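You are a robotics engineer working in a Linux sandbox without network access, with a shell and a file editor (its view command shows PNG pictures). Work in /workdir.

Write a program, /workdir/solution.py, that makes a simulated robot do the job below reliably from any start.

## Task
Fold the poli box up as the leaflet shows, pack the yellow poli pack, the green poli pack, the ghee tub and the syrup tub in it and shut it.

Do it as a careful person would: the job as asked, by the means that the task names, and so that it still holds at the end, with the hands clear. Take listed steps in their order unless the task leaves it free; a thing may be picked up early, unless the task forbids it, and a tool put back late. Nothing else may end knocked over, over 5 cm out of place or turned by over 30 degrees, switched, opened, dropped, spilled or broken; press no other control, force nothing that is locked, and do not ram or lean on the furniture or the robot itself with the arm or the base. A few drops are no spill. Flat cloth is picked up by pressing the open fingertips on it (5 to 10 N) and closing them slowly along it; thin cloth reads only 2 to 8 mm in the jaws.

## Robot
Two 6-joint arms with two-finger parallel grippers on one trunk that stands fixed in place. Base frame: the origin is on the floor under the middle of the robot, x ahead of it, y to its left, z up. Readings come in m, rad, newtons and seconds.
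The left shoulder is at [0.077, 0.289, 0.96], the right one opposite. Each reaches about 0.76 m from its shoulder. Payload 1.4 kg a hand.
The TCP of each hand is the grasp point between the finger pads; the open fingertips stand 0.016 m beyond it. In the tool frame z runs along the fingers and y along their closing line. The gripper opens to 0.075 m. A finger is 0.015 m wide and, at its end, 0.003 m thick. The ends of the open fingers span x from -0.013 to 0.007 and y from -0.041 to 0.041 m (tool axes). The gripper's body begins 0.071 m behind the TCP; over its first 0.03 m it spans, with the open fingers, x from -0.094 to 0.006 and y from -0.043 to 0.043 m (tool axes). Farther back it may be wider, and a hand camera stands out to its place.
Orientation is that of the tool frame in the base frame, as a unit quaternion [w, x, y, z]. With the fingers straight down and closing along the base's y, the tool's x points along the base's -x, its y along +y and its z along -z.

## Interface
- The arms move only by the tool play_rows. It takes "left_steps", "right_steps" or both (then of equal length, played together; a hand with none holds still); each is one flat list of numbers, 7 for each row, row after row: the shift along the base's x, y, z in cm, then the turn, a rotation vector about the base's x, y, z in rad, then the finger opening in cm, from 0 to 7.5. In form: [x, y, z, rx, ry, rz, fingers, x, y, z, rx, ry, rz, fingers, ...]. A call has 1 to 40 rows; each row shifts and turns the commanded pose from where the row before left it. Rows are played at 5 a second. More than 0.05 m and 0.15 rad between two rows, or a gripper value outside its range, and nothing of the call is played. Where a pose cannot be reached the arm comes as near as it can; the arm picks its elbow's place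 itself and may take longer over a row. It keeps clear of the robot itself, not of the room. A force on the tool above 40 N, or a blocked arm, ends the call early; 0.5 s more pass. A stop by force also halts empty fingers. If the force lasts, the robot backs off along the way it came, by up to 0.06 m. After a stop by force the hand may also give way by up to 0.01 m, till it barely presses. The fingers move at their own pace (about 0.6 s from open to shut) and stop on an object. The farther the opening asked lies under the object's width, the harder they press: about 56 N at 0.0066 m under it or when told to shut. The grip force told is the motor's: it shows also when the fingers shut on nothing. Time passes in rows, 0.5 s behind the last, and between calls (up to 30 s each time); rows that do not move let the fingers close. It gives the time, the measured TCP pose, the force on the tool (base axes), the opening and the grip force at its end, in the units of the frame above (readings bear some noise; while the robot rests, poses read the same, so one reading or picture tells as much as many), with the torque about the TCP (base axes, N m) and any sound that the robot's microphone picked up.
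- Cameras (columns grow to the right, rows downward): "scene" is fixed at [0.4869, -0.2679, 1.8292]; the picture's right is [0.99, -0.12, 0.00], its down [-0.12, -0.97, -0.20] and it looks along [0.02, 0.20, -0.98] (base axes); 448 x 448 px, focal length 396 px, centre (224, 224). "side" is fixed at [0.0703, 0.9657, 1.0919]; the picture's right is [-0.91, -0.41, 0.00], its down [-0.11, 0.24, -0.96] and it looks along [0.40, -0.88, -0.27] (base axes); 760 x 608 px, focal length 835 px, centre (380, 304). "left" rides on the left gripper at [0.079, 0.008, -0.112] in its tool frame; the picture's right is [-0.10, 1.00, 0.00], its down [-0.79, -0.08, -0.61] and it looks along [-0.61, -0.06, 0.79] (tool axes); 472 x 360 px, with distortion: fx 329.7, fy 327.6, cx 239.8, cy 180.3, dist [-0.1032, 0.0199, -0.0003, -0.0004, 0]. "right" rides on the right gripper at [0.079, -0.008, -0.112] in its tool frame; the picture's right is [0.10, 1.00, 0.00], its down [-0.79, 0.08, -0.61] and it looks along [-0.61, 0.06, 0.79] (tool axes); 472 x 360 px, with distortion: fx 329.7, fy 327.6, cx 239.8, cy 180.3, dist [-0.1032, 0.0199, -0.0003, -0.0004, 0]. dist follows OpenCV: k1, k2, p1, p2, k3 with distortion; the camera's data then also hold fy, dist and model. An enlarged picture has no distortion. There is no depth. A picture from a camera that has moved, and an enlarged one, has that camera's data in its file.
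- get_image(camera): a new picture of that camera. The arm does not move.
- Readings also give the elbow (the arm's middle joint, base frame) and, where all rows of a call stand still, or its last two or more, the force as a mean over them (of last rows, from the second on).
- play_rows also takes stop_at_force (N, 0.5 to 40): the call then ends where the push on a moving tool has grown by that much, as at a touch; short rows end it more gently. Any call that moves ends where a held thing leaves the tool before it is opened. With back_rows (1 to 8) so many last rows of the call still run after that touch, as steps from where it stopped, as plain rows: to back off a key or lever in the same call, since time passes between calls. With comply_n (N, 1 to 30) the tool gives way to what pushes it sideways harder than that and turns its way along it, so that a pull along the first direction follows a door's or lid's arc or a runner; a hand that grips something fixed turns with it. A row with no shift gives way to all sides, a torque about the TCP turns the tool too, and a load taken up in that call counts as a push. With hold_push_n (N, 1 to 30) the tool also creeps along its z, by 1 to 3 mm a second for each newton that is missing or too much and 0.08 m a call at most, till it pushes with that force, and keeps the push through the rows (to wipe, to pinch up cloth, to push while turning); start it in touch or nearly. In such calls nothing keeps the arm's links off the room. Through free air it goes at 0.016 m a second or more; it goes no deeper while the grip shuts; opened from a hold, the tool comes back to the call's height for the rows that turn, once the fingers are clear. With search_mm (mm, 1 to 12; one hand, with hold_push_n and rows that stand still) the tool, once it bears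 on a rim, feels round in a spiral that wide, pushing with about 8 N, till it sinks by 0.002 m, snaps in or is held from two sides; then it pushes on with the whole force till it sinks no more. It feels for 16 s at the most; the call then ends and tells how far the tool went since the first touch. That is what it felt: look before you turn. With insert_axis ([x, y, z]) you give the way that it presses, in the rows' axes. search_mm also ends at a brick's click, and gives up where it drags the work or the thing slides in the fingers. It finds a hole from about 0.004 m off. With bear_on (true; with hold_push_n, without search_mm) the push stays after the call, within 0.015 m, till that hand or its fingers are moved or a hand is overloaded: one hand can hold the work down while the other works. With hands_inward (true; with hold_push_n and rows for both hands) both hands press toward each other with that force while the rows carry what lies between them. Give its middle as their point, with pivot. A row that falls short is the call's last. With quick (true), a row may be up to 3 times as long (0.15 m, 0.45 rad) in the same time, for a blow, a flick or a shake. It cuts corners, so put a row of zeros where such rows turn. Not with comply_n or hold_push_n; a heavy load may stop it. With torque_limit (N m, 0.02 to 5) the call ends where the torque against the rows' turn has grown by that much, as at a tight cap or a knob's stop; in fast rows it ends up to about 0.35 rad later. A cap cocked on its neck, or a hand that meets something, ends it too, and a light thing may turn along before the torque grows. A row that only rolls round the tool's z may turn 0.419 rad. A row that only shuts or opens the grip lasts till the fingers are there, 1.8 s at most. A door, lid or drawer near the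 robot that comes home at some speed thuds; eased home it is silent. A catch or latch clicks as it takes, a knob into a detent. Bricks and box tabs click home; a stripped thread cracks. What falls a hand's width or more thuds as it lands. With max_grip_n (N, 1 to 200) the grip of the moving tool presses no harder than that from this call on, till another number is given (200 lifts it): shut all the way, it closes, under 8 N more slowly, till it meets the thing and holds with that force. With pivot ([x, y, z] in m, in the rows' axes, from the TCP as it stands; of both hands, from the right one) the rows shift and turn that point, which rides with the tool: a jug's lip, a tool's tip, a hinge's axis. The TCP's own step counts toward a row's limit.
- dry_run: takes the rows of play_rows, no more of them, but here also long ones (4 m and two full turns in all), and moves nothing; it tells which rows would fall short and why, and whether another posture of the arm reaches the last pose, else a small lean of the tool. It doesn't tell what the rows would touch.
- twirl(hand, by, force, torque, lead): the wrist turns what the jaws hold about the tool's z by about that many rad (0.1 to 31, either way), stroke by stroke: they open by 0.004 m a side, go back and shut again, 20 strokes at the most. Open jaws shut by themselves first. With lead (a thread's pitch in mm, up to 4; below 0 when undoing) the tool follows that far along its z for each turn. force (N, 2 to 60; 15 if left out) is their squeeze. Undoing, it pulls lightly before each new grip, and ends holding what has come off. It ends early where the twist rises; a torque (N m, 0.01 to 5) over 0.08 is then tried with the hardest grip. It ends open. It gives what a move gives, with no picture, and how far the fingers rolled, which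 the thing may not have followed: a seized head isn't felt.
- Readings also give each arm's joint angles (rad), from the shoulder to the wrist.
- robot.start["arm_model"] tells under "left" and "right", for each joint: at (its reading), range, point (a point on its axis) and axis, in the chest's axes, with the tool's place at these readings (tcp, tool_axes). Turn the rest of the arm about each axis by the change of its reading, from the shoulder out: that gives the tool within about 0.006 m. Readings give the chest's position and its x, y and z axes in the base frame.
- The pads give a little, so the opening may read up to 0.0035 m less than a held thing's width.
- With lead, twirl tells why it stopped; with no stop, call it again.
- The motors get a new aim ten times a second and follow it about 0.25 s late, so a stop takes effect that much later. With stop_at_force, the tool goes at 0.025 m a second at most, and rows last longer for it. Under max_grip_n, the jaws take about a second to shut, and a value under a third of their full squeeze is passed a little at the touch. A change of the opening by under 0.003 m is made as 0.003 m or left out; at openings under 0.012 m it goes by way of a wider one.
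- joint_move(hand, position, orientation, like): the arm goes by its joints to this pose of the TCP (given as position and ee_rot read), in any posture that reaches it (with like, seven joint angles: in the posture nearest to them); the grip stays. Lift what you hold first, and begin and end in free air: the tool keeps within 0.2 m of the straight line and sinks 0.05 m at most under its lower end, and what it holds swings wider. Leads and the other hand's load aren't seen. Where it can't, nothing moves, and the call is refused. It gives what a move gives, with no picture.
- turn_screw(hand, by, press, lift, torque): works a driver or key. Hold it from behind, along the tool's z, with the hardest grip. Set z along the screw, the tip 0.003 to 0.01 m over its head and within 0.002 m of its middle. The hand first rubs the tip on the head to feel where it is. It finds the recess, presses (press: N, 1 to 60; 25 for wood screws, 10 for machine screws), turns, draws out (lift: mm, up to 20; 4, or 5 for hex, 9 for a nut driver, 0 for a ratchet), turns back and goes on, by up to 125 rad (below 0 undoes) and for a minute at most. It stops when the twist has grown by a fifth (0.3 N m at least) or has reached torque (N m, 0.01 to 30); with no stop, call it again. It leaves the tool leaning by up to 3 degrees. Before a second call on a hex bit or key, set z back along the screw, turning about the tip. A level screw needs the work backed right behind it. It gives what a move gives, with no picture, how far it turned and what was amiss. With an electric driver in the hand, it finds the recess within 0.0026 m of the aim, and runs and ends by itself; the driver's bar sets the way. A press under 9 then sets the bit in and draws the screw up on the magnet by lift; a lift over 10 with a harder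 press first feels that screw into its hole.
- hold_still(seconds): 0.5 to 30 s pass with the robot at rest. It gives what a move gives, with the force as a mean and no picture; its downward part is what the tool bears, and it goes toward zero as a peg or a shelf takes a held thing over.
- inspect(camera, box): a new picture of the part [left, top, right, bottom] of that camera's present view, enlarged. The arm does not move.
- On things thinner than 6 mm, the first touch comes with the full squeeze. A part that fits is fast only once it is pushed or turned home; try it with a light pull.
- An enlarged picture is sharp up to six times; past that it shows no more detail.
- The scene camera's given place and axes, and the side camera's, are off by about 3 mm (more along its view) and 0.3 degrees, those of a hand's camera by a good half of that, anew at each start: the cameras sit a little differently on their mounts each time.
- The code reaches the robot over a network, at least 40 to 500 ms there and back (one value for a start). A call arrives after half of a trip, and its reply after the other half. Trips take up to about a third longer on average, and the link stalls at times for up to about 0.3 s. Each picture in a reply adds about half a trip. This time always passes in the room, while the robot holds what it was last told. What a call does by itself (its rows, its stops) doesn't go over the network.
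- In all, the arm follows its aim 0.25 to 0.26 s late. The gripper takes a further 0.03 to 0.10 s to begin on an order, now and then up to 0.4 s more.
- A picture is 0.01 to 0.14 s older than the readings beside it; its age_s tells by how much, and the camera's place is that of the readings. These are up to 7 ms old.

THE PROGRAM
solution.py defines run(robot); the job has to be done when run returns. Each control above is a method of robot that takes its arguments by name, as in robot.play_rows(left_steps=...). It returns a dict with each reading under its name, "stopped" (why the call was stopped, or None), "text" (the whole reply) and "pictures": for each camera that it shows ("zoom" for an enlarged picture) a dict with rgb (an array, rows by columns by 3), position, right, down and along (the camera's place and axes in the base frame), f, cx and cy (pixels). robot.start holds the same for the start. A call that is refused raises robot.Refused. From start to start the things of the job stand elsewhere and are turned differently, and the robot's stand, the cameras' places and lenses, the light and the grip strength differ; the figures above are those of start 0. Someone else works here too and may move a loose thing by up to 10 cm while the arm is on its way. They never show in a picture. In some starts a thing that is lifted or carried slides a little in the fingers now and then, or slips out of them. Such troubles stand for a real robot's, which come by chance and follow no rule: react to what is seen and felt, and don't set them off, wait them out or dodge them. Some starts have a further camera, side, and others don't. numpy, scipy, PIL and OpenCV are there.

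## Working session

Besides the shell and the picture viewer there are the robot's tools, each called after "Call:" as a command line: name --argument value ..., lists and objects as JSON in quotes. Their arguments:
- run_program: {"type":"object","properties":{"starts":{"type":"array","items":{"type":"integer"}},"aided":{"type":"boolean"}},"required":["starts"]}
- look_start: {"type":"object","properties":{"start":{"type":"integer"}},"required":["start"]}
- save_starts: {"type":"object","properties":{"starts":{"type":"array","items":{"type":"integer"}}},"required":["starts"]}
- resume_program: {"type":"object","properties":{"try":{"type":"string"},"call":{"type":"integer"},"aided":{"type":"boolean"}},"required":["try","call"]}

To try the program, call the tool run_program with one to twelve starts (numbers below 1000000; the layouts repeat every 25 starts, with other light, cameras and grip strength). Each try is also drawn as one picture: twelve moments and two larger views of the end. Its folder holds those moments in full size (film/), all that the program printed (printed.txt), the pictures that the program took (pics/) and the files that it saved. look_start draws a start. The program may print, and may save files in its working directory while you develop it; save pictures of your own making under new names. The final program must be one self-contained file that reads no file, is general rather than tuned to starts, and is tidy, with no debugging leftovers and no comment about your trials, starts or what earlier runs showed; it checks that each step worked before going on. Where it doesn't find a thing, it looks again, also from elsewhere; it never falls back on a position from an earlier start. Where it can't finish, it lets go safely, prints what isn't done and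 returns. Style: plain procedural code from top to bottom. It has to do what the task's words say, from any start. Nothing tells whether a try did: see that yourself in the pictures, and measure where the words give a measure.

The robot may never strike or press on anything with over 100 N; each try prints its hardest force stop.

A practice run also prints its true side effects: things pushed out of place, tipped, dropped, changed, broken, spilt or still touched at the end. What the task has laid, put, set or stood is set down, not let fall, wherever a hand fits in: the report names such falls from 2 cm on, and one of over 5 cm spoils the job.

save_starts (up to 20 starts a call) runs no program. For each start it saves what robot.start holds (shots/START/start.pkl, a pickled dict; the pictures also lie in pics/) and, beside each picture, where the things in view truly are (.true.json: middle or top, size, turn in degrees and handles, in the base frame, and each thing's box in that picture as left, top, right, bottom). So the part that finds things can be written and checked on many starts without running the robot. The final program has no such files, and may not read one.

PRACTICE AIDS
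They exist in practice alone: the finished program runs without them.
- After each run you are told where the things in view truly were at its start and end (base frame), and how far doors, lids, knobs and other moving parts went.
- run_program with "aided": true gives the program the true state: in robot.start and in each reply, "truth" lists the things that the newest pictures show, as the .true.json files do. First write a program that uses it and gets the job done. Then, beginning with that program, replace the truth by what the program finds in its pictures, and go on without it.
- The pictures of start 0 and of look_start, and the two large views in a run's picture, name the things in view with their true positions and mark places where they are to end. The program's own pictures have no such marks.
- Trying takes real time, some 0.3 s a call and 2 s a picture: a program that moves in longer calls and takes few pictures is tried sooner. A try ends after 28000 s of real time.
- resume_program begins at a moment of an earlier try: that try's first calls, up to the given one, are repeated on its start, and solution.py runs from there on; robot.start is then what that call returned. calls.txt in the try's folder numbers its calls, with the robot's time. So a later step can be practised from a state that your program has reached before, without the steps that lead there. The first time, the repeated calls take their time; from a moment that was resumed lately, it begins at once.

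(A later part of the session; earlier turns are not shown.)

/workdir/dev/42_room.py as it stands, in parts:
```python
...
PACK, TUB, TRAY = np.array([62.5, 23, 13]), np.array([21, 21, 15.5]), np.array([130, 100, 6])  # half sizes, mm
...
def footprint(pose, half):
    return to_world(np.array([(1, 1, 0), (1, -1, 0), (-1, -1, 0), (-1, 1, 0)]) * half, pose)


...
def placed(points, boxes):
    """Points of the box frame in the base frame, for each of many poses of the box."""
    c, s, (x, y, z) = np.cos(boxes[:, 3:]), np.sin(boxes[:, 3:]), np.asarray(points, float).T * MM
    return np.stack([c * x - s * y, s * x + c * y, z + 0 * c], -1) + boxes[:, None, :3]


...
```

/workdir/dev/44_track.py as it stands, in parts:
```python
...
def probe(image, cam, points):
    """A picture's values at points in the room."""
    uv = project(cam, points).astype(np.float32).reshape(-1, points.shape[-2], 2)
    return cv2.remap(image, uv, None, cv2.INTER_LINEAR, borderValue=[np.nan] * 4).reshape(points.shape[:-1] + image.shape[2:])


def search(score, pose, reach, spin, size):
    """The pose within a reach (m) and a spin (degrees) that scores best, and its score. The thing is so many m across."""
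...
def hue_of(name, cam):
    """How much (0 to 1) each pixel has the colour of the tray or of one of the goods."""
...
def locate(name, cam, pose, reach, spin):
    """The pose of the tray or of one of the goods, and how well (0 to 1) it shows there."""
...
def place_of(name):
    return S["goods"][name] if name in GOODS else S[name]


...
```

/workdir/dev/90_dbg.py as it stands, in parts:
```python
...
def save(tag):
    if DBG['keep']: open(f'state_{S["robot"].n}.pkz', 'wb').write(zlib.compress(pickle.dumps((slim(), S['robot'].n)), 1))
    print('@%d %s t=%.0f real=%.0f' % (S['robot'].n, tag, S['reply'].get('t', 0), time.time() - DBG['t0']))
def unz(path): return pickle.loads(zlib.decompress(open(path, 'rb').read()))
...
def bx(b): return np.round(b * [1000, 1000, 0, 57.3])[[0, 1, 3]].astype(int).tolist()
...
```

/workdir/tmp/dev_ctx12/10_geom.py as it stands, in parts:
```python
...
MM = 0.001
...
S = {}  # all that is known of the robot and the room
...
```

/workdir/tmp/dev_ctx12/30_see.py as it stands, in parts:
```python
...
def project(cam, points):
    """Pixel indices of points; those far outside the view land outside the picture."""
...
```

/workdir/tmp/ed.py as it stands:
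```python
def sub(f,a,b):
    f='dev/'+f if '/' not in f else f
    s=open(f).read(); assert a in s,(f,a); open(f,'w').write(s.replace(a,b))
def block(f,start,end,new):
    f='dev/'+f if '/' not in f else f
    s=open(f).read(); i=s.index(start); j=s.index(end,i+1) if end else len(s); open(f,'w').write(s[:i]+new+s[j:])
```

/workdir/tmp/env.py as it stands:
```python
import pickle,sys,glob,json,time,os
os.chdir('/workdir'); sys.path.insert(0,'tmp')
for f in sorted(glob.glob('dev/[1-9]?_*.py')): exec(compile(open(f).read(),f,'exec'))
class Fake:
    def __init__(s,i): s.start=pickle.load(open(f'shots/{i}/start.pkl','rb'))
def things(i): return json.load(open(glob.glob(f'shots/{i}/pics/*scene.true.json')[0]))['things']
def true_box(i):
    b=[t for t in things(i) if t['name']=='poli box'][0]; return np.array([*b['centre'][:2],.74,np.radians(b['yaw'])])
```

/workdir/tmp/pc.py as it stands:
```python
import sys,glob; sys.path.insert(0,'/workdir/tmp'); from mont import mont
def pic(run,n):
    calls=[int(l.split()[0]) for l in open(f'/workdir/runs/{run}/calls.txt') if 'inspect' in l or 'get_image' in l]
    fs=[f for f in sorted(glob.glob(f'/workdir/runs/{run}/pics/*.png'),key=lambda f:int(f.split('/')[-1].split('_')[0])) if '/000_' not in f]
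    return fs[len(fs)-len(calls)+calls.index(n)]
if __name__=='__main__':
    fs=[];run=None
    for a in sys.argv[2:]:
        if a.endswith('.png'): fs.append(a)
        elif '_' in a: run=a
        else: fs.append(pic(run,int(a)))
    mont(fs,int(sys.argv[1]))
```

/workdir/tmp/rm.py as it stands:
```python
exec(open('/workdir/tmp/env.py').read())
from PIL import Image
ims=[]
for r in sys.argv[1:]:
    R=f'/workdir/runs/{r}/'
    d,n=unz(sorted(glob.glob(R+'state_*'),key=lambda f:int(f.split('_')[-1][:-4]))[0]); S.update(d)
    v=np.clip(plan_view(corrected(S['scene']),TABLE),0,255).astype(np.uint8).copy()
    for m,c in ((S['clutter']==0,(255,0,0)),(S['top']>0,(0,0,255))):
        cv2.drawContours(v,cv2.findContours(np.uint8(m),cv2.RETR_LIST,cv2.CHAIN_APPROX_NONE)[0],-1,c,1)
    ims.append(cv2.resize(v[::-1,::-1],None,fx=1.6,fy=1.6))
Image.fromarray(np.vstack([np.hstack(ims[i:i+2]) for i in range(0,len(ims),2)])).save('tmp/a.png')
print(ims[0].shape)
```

```bash
cd /workdir; cat > tmp/tr.py <<'E'
exec(open('/workdir/tmp/env.py').read())
from PIL import Image
ims=[]
for f in sys.argv[1:]:
    sm,name,cam,reach,spin,exp,T=unz(f); S.update(sm)
    pose,q=locate(name,cam,place_of(name),reach,spin); print(f,bx(place_of(name)),bx(pose),'%.2f'%q)
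    im=cam['rgb'].copy(); h=(hue_of(name,cam)[0]*255).astype(np.uint8); h=np.dstack([h]*3)
    for a in (im,h): cv2.polylines(a,[project(cam,footprint(pose,TRAY)).round().astype(np.int32)],True,(255,0,0),1)
    ims.append(np.vstack([cv2.resize(a,(450,450)) for a in (im,h)]))
Image.fromarray(np.hstack(ims)).save('tmp/a.png')
E
R=runs/101_start116; ls $R/m_*_T.pkz | tr '\n' ' '; OMP_NUM_THREADS=1 python3 tmp/tr.py $R/m_85_T.pkz $R/m_88_T.pkz $R/m_131_T.pkz $R/m_408_T.pkz
```

```text
runs/101_start116/m_106_T.pkz runs/101_start116/m_107_T.pkz runs/101_start116/m_110_T.pkz runs/101_start116/m_111_T.pkz runs/101_start116/m_130_T.pkz runs/101_start116/m_131_T.pkz runs/101_start116/m_134_T.pkz runs/101_start116/m_135_T.pkz runs/101_start116/m_407_T.pkz runs/101_start116/m_408_T.pkz runs/101_start116/m_409_T.pkz runs/101_start116/m_419_T.pkz runs/101_start116/m_420_T.pkz runs/101_start116/m_441_T.pkz runs/101_start116/m_44_T.pkz runs/101_start116/m_84_T.pkz runs/101_start116/m_85_T.pkz runs/101_start116/m_88_T.pkz runs/101_start116/m_89_T.pkz runs/101_start116/m_85_T.pkz [694, -236, 47] [667, -188, 63] 0.48
runs/101_start116/m_88_T.pkz [694, -236, 47] [641, -251, 63] 0.57
runs/101_start116/m_131_T.pkz [691, -226, 44] [662, -182, 60] 0.47
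runs/101_start116/m_408_T.pkz [670, -307, 80] [685, -232, 78] 0.60/workdir/tmp/tr.py:7: RuntimeWarning: invalid value encountered in cast
  im=cam['rgb'].copy(); h=(hue_of(name,cam)[0]*255).astype(np.uint8); h=np.dstack([h]*3)
```

View /workdir/tmp/a.png

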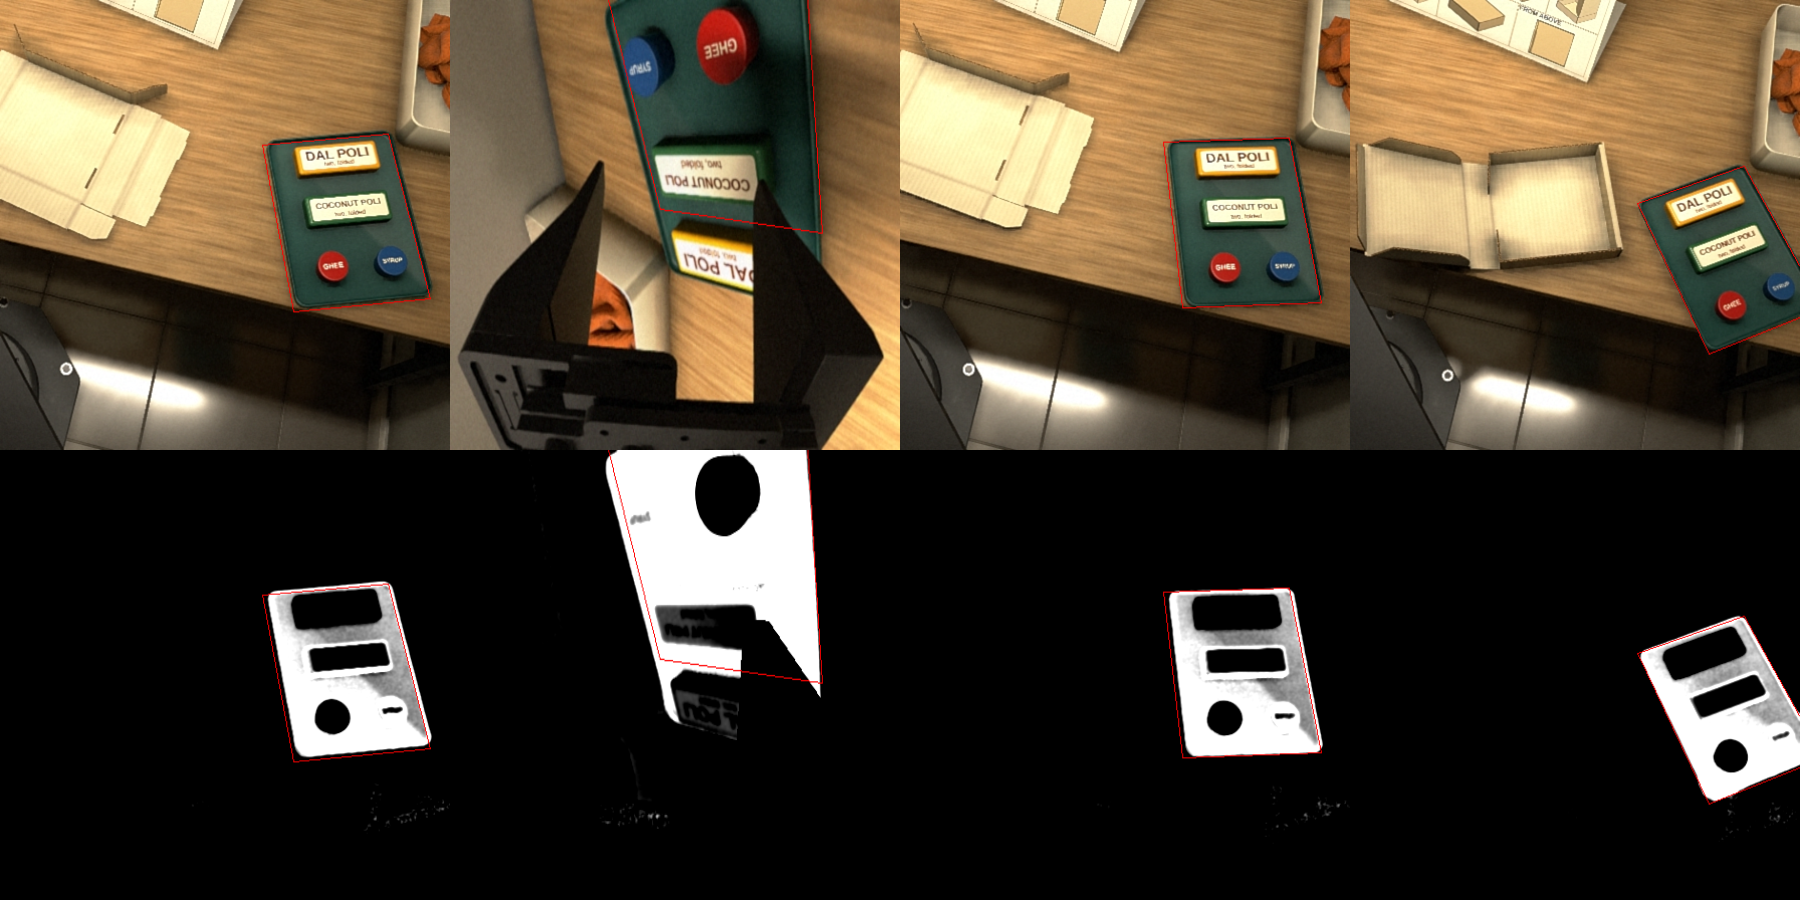

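```bash
cd /workdir; cp dev/44_track.py tmp/44_track_v15.py; cat > tmp/e1.py <<'E'
exec(open('tmp/ed.py').read())
block('44_track.py','    rings = np.vstack([np.c_[points + normals * off','def surroundings','''
    def gains(poses, width):
        rings = np.vstack([np.c_[points + normals * off, np.where(beyond, 2 * half[2], 3)] for off in (-width, width)])
        world = placed(rings, poses).reshape(len(poses), 2, -1, 3)
        inner, outer = np.moveaxis(probe(hue, cam, world), 1, 0)
        if half is PACK:  # a white label in a coloured border
            return np.clip(-np.diff(probe(blue, cam, world), axis=1)[:, 0] / 1.2, -0.2, 1) * (0.15 + 0.85 * outer)
        return inner - outer

    def score(poses):
        return sum(np.nan_to_num(gains(poses, width), nan=0.1).sum(1) for width in widths)

    widths = (2.2, 4, 7) if half is TRAY else (2.2,)
    pose = search(score, pose, reach, spin * (half is not TUB), 2 * half[0] * MM)[0]
    gain = gains(pose[None], widths[-1])
    return pose, np.nansum(gain) / max(np.isfinite(gain).sum(), 0.6 * len(points))


''')
E
python3 tmp/e1.py; cat > tmp/tr2.py <<'E'
exec(open('/workdir/tmp/env.py').read())
import re
out=[]
for f in sorted(glob.glob('runs/090_*/m_*_T.pkz')+glob.glob('runs/101_*/m_*_T.pkz')):
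    sm,name,cam,reach,spin,exp,T=unz(f); S.update(sm); t=time.process_time()
    pose,q=locate(name,cam,place_of(name),reach,spin)
    n=f.split('_')[-2]; old=[l for l in open(os.path.dirname(f)+'/log.txt') if f'see tray #{n} ' in l][0].split('#')[1].strip()
    out.append((q,f[5:17],old,bx(pose-place_of(name)),'%.1fs'%(time.process_time()-t)))
qs=np.array([o[0] for o in out]); print(np.histogram(qs,np.arange(0,1.05,.1))[0])
for o in sorted(out):
    if .3<o[0]<.86 or 'WIDE' in o[2]: print('%.2f'%o[0],*o[1:])
E
OMP_NUM_THREADS=1 python3 tmp/tr2.py
```

```text
[  0   4   1   1   0   4   1   2   7 167]
0.31 101_start116 84 q0.14 NO d[0, 0, 0] [11, 31, 12] 0.0s
0.53 101_start116 106 q0.33 NO d[0, 0, 0] [14, 33, 0] 0.0s
0.54 101_start116 89 q0.33 NO d[0, 0, 0] [14, 33, 0] 0.1s
0.54 101_start116 130 q0.22 NO d[0, 0, 0] [-23, 35, 12] 0.0s
0.58 101_start116 407 q0.42 NO d[0, 0, 0] [-1, 10, 0] 0.0s
0.61 101_start116 135 q0.45 NO d[0, 0, 0] [15, 31, 0] 0.0s
0.78 101_start122 476 q0.75  d[8, 9, 0] [8, 9, 1] 0.0s
0.80 101_start116 134 right WIDE q0.64  d[-61, -21, 16] [-28, 37, 17] 3.3s
0.80 101_start116 88 right WIDE q0.57  d[-53, -15, 17] [-22, 45, 17] 3.1s
0.81 090_start101 494 q0.77  d[-8, -6, 2] [-8, -6, 2] 0.1s
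0.82 090_start103 198 q0.83  d[0, 0, 0] [0, 1, 1] 0.0s
0.82 090_start103 75 q0.83  d[-4, -3, 0] [-4, -2, 1] 0.0s
0.83 090_start101 523 q0.76  d[-6, 1, -2] [-6, 1, -2] 0.1s
0.83 090_start103 76 q0.83  d[0, 0, 0] [0, 1, 0] 0.0s
0.85 090_start101 476 q0.80  d[-6, -5, 1] [-6, -5, 1] 0.1s
0.95 101_start116 110 left WIDE q0.74  d[24, 68, 0] [25, 67, 0] 2.7s
0.96 101_start120 107 WIDE q0.70  d[5, 56, 23] [5, 56, 23] 3.5s
0.99 101_start116 107 WIDE q0.48 NO d[0, 0, 0] [30, 64, 0] 3.3s
0.99 101_start116 85 WIDE q0.48 NO d[0, 0, 0] [-22, 49, 17] 4.2s
0.99 101_start116 131 WIDE q0.47 NO d[0, 0, 0] [-27, 41, 17] 3.4s
1.00 101_start116 408 WIDE q0.60  d[15, 75, -2] [13, 77, -1] 3.9s
1.00 101_start122 85 WIDE q0.81  d[-10, 73, 22] [-10, 73, 22] 3.9s
1.00 090_start103 64 WIDE q0.86  d[-41, 97, 34] [-42, 98, 33] 3.0s
1.00 101_start113 97 WIDE q0.75  d[-37, 94, 37] [-37, 94, 37] 3.3s
1.00 101_start118 64 WIDE q0.84  d[36, 63, 24] [36, 63, 24] 3.7s
```

```bash
cd /workdir; grep -v 'hardest press' runs/101_start114/log.txt | grep -B9 -A3 '#76 WIDE' | cut -c1-150;  echo; grep -v 'hardest press' runs/090_start110/log.txt | grep -B8 -A3 '#74 WIDE' | cut -c1-150; echo;  grep -v 'hardest press' runs/090_start107/log.txt | grep -B8 -A3 '#105 WIDE' | cut -c1-150; echo; tmp/L runs/101_start120/log.txt | grep -v 'hardest press' | tail -22 | cut -c1-150
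```

```text
@45 stage look round t=130 real=128
== fold up the sides
pry 
  slide tray [487, -43, 43] -> [647, -263, 133]
    see tray #55 q1.00  d[-3, 16, -1]
    see tray #65 q0.99  d[2, 8, 1]
  slide box [289, 211, 35] -> [389, 71, 35]
      drag lag [-7 -1 -1] -0d F [ 2 -4 -9]
    see box #75 q0.32 NO d[0, 0, 0] err[54, -42, 1] 
    see box #76 WIDE q1.00  d[-54, 39, -2] err[1, -3, -1] 
    see box #77 q1.00  d[0, 0, 0] err[0, -3, -1] 
  ready [335, 110, 33] merit 60 r c9 [-112, -49, 3] t15 r100 None cpu 16
    see box #85 q1.00  d[-1, -2, 0] err[0, -3, 0] 

    see box #53 q0.99  d[0, 0, 0] err[3, 4, 0] 
@53 done t=172 real=173
lift_side LS=88 LFE=-15 LBE=-15
  slide tray [389, -114, 97] -> [389, -354, 87]
    see tray #63 q0.90  d[9, 5, 0]
  slide box [498, 255, -8] -> [418, 15, -8]
      drag lag [-3  3 -2] F [ 4 -6 -9]
    see box #73 q0.36 NO d[0, 0, 0] err[-21, -79, 4] 
    see box #74 WIDE q0.93  d[24, 83, -3] err[3, 4, 1] 
    see box #75 q1.00  d[0, 0, 0] err[3, 4, 1] 
  ready [442, 98, -11] merit 22 l c11 [-100, -40, 23] t33 r96 r c8 [35, -85, 6] t21 r35 cpu 19
      work lag [ 7  4 10] F [  3  -2 -20]

    see tray #92 q0.93  d[0, -1, 0]
    see box #93 q0.92  d[-36, -3, 3] err[2, 0, 0] RS=65 RFE=-1 RBE=-2
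    see box #94 q0.93  d[0, 0, 0] err[2, 0, 0] RS=65 RFE=-0 RBE=-2
@94 done t=293 real=250
lift_side RS=88 RFE=-15 RBE=-15
  slide box [315, 104, 8] -> [415, 4, 8]
      drag lag [ 0  3 -1] F [  3  -4 -10]
    see box #104 q0.41 NO d[0, 0, 0] err[40, -36, -1] 
    see box #105 WIDE q0.95  d[-38, 36, 1] err[3, 0, 0] 
    see box #106 q0.97  d[0, 0, 0] err[3, 0, 0] 
  ready [378, 40, 9] merit 31 l c5 [66, -6, 35] t15 r-46 r c7 [-15, -85, 7] t35 r75 cpu 16
      work lag [4 6 3] F [ -1  -3 -17]

 see tray #106 q0.13 NO d[0, 0, 0]
 see tray #107 WIDE q0.70 d[5, 56, 23]
 see tray #108 q0.91 d[0, 1, 0]
 slide box [396, 215, 12] -> [356, 255, -168]
 see box #119 q0.09 NO d[0, 0, 0] err[31, -90, -47] 
 see box #120 WIDE q0.23 NO d[0, 0, 0] err[31, -90, -47] 
 see box #123 left WIDE q0.16 NO d[0, 0, 0] err[31, -90, -47] RS=87(73) RBE=-25(-10)
 see box #126 left WIDE q0.25 NO d[0, 0, 0] err[31, -90, -47] RS=87(73) RBE=-25(-10)
 see box #129 right WIDE q0.34 NO d[0, 0, 0] err[31, -90, -47] RS=87(73) RBE=-25(-10)
 see box #132 right WIDE q0.17 NO d[0, 0, 0] err[31, -90, -47] RS=87(73) RBE=-25(-10)
Stopped, as the box is not to be seen - not done: fold up the sides, fold in the ears, lock the front wall, fold the lid, pack the goods, shut the box
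 slide box [356, 255, -168] -> [396, 315, -138]
setback: the box has been moved
 see tray #139 q0.91 d[0, -1, 0]
 see box #140 q0.07 NO d[0, 0, 0] err[31, -90, -47] 
 see box #141 WIDE q0.20 NO d[0, 0, 0] err[31, -90, -47] 
 see box #144 left WIDE q0.18 NO d[0, 0, 0] err[31, -90, -47] RS=87(73) RBE=-25(-10)
 see box #147 left WIDE q0.25 NO d[0, 0, 0] err[31, -90, -47] RS=87(73) RBE=-25(-10)
 see box #150 right WIDE q0.35 NO d[0, 0, 0] err[31, -90, -47] RS=87(73) RBE=-25(-10)
 see box #153 right WIDE q0.21 NO d[0, 0, 0] err[31, -90, -47] RS=87(73) RBE=-25(-10)
Not tidied up: the box is not to be seen
END 153 real 582 LS=7 RS=87 RFE=-27 RBE=-25
```

```bash
cd /workdir; grep -c 'not where it was\|not in the hand' runs/090_*/log.txt runs/101_*/log.txt | grep -v ':0'; grep -v 'hardest press' runs/101_start120/log.txt | sed -n '/#108/,/#120/p' | cut -c1-200; python3 tmp/pc.py 3 101_start120 107 110 120 123 129; cp tmp/a.png tmp/b.png; OMP_NUM_THREADS=1 python3 tmp/rm.py 101_start120 101_start120; python3 -c "
from PIL import Image
a=Image.open('tmp/b.png'); b=Image.open('tmp/a.png').crop((0,0,854,534)).resize((800,500)).crop((100,0,600,500)); a.paste(b,(1000,500)); a.save('tmp/a.png')"
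```

```text
    see tray #108 q0.91  d[0, 1, 0]
  slide box [396, 215, 12] -> [356, 255, -168]
    see box #119 q0.09 NO d[0, 0, 0] err[31, -90, -47] 
    see box #120 WIDE q0.23 NO d[0, 0, 0] err[31, -90, -47] 
(534, 854, 3)Traceback (most recent call last):
  File "/workdir/tmp/pc.py", line 11, in <module>
    else: fs.append(pic(run,int(a)))
                    ~~~^^^^^^^^^^^^
  File "/workdir/tmp/pc.py", line 5, in pic
    return fs[len(fs)-len(calls)+calls.index(n)]
                                 ~~~~~~~~~~~^^^
ValueError: 123 is not in list
```

View /workdir/tmp/a.png

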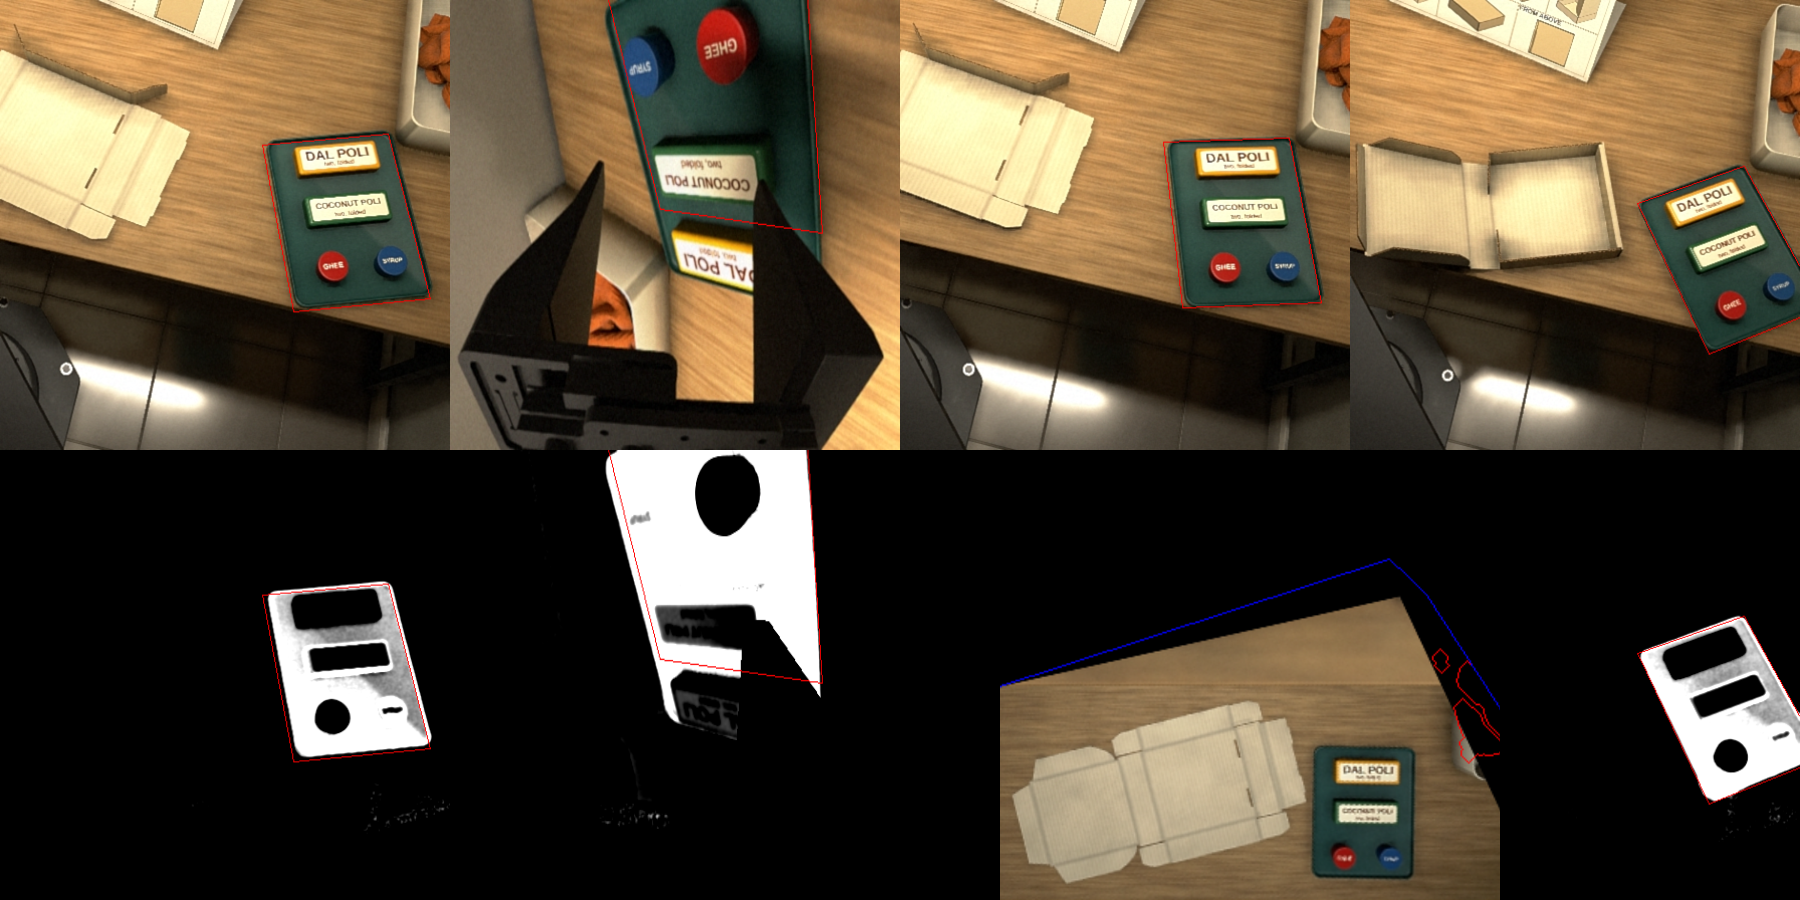

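```bash
cd /workdir; python3 tmp/pc.py 3 runs/101_start120/pics/000_scene.png 101_start120 120 122 128 131 $(ls runs/101_start120/pics/000_side.png 2>/dev/null)
```

```text
(no output)
```

View /workdir/tmp/a.png

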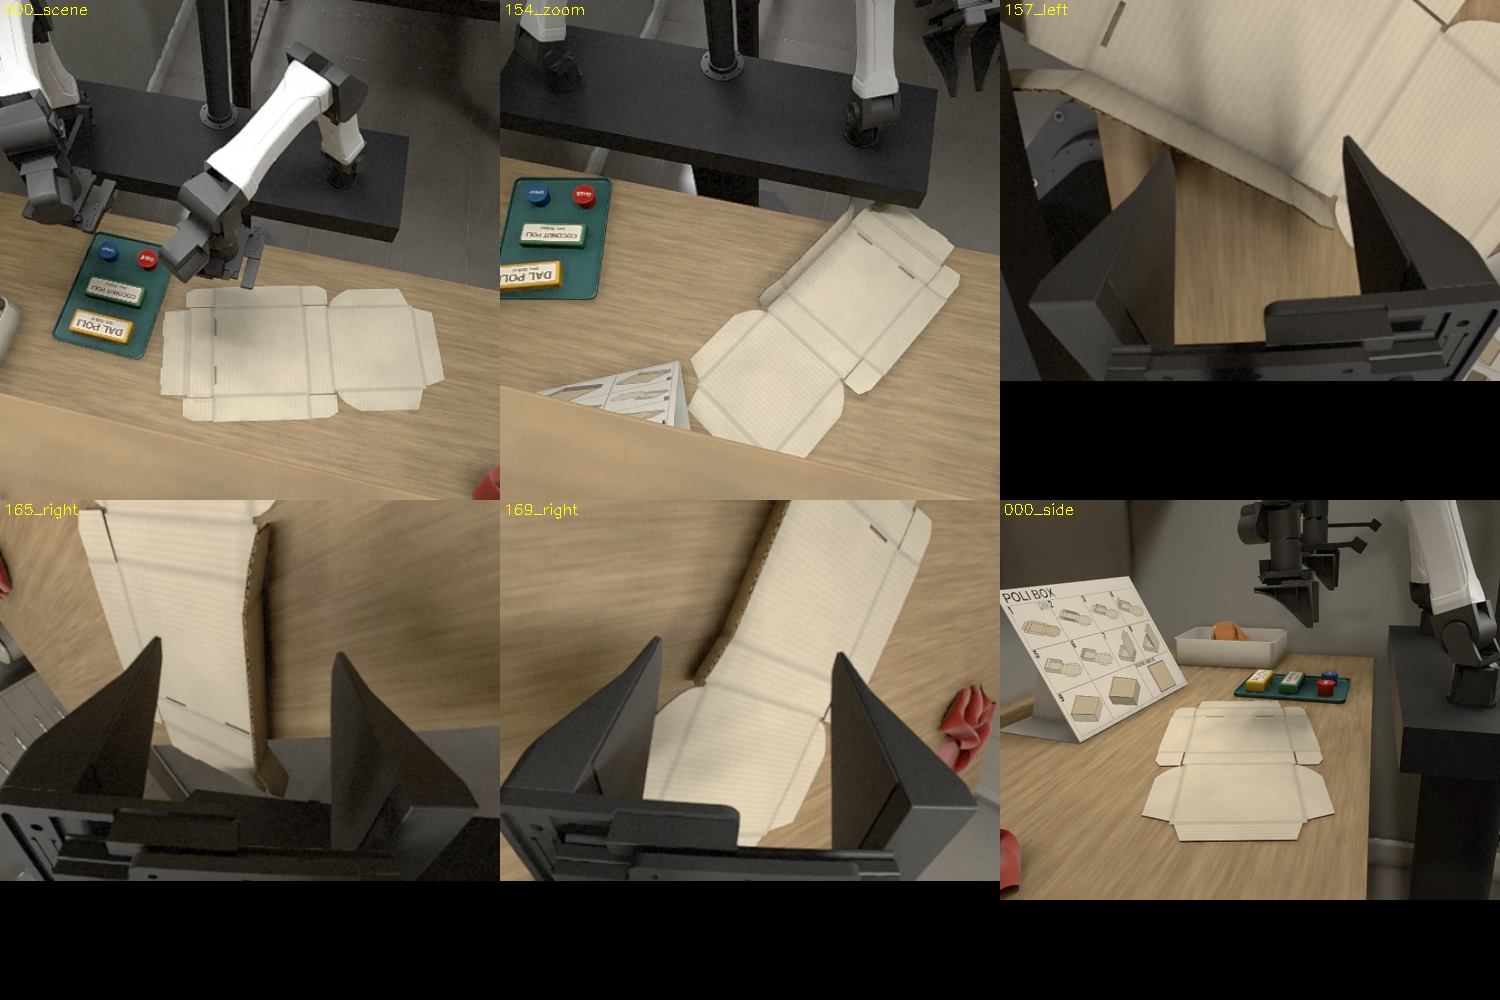

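```bash
cd /workdir; ls shots | wc -l; cat > tmp/lf.py <<'E'
exec(open('/workdir/tmp/env.py').read())
for R in sorted(glob.glob('runs/090_*')+glob.glob('runs/101_*')+glob.glob('runs/082_*')):
    fs=glob.glob(R+'/state_*')
    if not fs: continue
    d,n=unz(sorted(fs,key=lambda f:int(f.split('_')[-1][:-4]))[0])
    print(R[5:], 'leaflet' in d['room'], (d['scene']['position']*100).round(), end=' | ')
E
OMP_NUM_THREADS=1 python3 tmp/lf.py; sed -n 1,62p dev/30_see.py; sed -n 100,150p dev/40_cal.py
```

```text
25
082_start0 True [ 49. -27. 183.] | 082_start1 True [ 69. -11. 188.] | 082_start10 True [ 25.  25. 182.] | 082_start13 True [ 21. -21. 212.] | 082_start2 True [ 39. -19. 185.] | 082_start23 True [ 32. -29. 224.] | 082_start3 True [ -0. -17. 219.] | 082_start5 True [ -3.   4. 212.] | 090_start100 True [ 43. -28. 183.] | 090_start101 True [ 65.  23. 179.] | 090_start102 True [ 32. -13. 188.] | 090_start103 True [ 25. -20. 185.] | 090_start104 True [ 63.  12. 178.] | 090_start105 True [ 34. -34. 221.] | 090_start106 True [ 30. -37. 221.] | 090_start107 True [  3.  -9. 176.] | 090_start108 True [ 62. -13. 180.] | 090_start109 True [ 36. -43. 213.] | 090_start110 True [ 24.  34. 180.] | 090_start111 True [  2. -24. 223.] | 101_start112 True [ 71.  23. 187.] | 101_start113 True [ -1.  10. 178.] | 101_start114 True [ 47. -25. 187.] | 101_start115 True [ 23. -13. 192.] | 101_start116 True [ 22. -30. 181.] | 101_start117 True [ 29.  -1. 183.] | 101_start118 True [ 24.  55. 208.] | 101_start119 True [ 12. -26. 212.] | 101_start120 False [ 72.  24. 177.] | 101_start121 True [ 24. -20. 176.] | 101_start122 True [ 16.   3. 191.] | 101_start123 True [ 38. -13. 183.] | 
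# ---------------------------------------------------------------- pictures

def camera_of(picture):
    cam = dict(picture)
    cam["position"] = np.array(picture["position"], float)
    cam["axes"] = Rotation.from_matrix(np.array([picture[k] for k in ("right", "down", "along")], float).T).as_matrix()
    return cam


def moved(cam, M, t):
    return dict(cam, position=M @ cam["position"] + t, axes=M @ cam["axes"])


def nudged(cam, v):
    """The camera shifted and turned by v, in its own axes."""
    return dict(cam, position=cam["position"] + cam["axes"] @ v[:3], axes=cam["axes"] @ rot(v[3:]))


def project(cam, points):
    """Pixel indices of points; those far outside the view land outside the picture."""
    d = (points - cam["position"]) @ cam["axes"]
    depth = np.maximum(d[..., 2], 0.005)
    x, y = d[..., 0] / depth, d[..., 1] / depth
    if cam.get("dist") is not None:
        r2 = np.minimum(x * x + y * y, 1.6)
        gain = 1 + cam["dist"][0] * r2 + cam["dist"][1] * r2 * r2
        x, y = x * gain, y * gain
    return np.stack([cam["f"] * x + cam["cx"] - 0.5, cam.get("fy", cam["f"]) * y + cam["cy"] - 0.5], -1)


def sample(image, uv):
    return ndimage.map_coordinates(image, [uv[..., 1], uv[..., 0]], order=1)


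def gripper_parts(opening):
    """Corners (tool frame, mm) of convex pieces that make up the gripper."""
    parts = []
    for s in (-1, 1):
        g = opening / 2
        parts.append([(x, s * (g + y), z) for x, y, z in (
            (-8, 0, 16), (6, 0, 16), (-8, 3, 16), (6, 3, 16), (-56, 0, -37), (-56, 16, -37),
            (8, 0, -71), (8, 26, -71), (-94, 0, -71), (-94, 26, -71), (-94, 0, -58), (-94, 26, -58))])
    parts.append([(x, y, z) for x in (-94, 8) for y in (-52, 52) for z in (-71, -100)])
    return [np.array(part, float) for part in parts]


def paint(mask, cam, corners):
    """Mark what a convex thing covers in a picture."""
    points = np.vstack([np.linspace(a, b, 4) for a in corners for b in corners])
    points = points[(points - cam["position"]) @ cam["axes"][:, 2] > 0.012]
    if len(points) > 2:
        hull = cv2.convexHull(np.clip(project(cam, points), -3000, 3000).astype(np.int32))
        cv2.fillConvexPoly(mask, hull, 1)


def hand_picture(hand):
    """A picture of a hand's camera, placed by the readings, with its own fingers masked."""
    cam = camera_of(S["robot"].get_image(camera=hand)["pictures"][hand])
    p, R = read_pose(hand)
    mask = np.zeros(cam["rgb"].shape[:2], np.uint8)
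    for part in gripper_parts(gap(hand)):
    return [float(np.linalg.norm(miss(x, *sight))) for sight in S["sights"]]


CAMERA = np.array([79.0, 0.0, -112.0])


def viewpoints(hand, thing, distances, count, scatter):
    """Poses, differing in all joints, from which a hand's camera looks at a thing."""
    rng, poses = np.random.default_rng(0), []
    solids = [tray_solid(), *panels()]
    for _ in range(1500):
        target = to_world(rng.uniform([-90, -130, 0], [90, 60, 0]) * scatter, thing)
        R = (turn(EZ, heading(hand, target)) @ turn(EY, rng.uniform(-50, 15)) @ turn(EX, rng.uniform(-35, 35))
             @ turn(EZ, rng.uniform(-90, 90)) @ DOWN)
        look = R @ unit([-0.4, 0, 0.9])
        eye = target - look * rng.uniform(*distances)
        pose = eye - R @ CAMERA * MM, R, 75.0, NO_LOAD
        if look[2] > -0.7 or eye[0] < 0.23 or pose[0][0] < 0.25 or pose[0][2] < TABLE + 0.085:
            continue
        q, room = inverse(hand, *pose[:2])
        if room > 0.05 and abs(q[5]) < 1.7 and abs(q[3]) < 1.4 and q[2] > 0.45 and rank([(0, hand, [pose], None)], solids, least=20):
            poses.append((q, pose))
        if len(poses) == 50:
            break
    chosen = poses[:1]
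    while len(chosen) < min(count, len(poses)):
        chosen.append(max(poses, key=lambda a: min(np.linalg.norm((a[0] - b[0]) * [2, 2, 1, 2, 2, 1]) for b in chosen)))
    return [pose for _, pose in sorted(chosen, key=lambda a: a[0][5])]


def calibrate(overview):
    """Let both hands look at the flat blank, and work out the errors. Tells whether all sights agree."""
    S["sights"], pictures = [], [overview]
    if not sight_blank(overview, 12):
        return False
    solve_calibration()
    for hand in HANDS:
        for k, pose in enumerate(viewpoints(hand, S["box"], (0.21, 0.3), 7, 1.0)):
            travel(hand, pose, 130 if k == 0 else 0)
            pictures.append(hand_picture(hand))
            if sight_blank(pictures[-1], 48 if k < 3 else 24):
                solve_calibration()
        park(hand)
    S["sights"] = []
    if not sight_blank(scene_picture(surroundings("box", 0.01)), 4):
        return False
    for picture in pictures[1:]:
        sight_blank(picture, 12)
    misses = solve_calibration()
    good = [sight[0].get("hand") for sight, miss in zip(S["sights"], misses) if miss < 8]
    return all(good.count(hand) >= 4 for hand in HANDS)
```

Call:
save_starts --starts '[200,201,204,207,208,210,212,218,220,245]'

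```text
shots/200: start.pkl, pics/000_scene.true.json, pics/000_right.true.json, pics/000_left.true.json, pics/000_side.true.json
shots/201: start.pkl, pics/000_scene.true.json, pics/000_right.true.json, pics/000_left.true.json, pics/000_side.true.json
shots/204: start.pkl, pics/000_scene.true.json, pics/000_right.true.json, pics/000_left.true.json, pics/000_side.true.json
shots/207: start.pkl, pics/000_scene.true.json, pics/000_right.true.json, pics/000_left.true.json, pics/000_side.true.json
shots/208: start.pkl, pics/000_scene.true.json, pics/000_right.true.json, pics/000_left.true.json, pics/000_side.true.json
shots/210: start.pkl, pics/000_scene.true.json, pics/000_right.true.json, pics/000_left.true.json, pics/000_side.true.json
shots/212: start.pkl, pics/000_scene.true.json, pics/000_right.true.json, pics/000_left.true.json, pics/000_side.true.json
shots/218: start.pkl, pics/000_scene.true.json, pics/000_right.true.json, pics/000_left.true.json, pics/000_side.true.json
shots/220: start.pkl, pics/000_scene.true.json, pics/000_right.true.json, pics/000_left.true.json, pics/000_side.true.json
shots/245: start.pkl, pics/000_scene.true.json, pics/000_right.true.json, pics/000_left.true.json, pics/000_side.true.json
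```

```bash
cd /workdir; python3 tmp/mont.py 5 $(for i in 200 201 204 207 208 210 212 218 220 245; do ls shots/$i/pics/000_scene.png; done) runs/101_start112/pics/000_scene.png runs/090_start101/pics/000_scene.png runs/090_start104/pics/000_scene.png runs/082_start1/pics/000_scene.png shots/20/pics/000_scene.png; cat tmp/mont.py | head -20
```

```text
import sys,cv2,numpy as np
def mont(fs,cols,out='/workdir/tmp/a.png',w=None):
    ims=[cv2.imread(f) if isinstance(f,str) else f for f in fs]
    w=w or min(760,1500//cols)
    ims=[cv2.resize(i,(w,int(i.shape[0]*w/i.shape[1])),interpolation=cv2.INTER_AREA) for i in ims]
    h=max(i.shape[0] for i in ims)
    ims=[np.pad(i,((0,h-i.shape[0]),(0,0),(0,0))) for i in ims]
    for i,f in zip(ims,fs):
        if isinstance(f,str): cv2.putText(i,f.split('/')[-1][:-4],(3,14),0,.5,(0,255,255))
    while len(ims)%cols: ims.append(ims[0]*0)
    im=np.vstack([np.hstack(ims[a:a+cols]) for a in range(0,len(ims),cols)])
    im=(255*(im/255.)**0.65).astype(np.uint8)
    cv2.imwrite(out,im)
if __name__=='__main__': mont(sys.argv[2:],int(sys.argv[1]))
```

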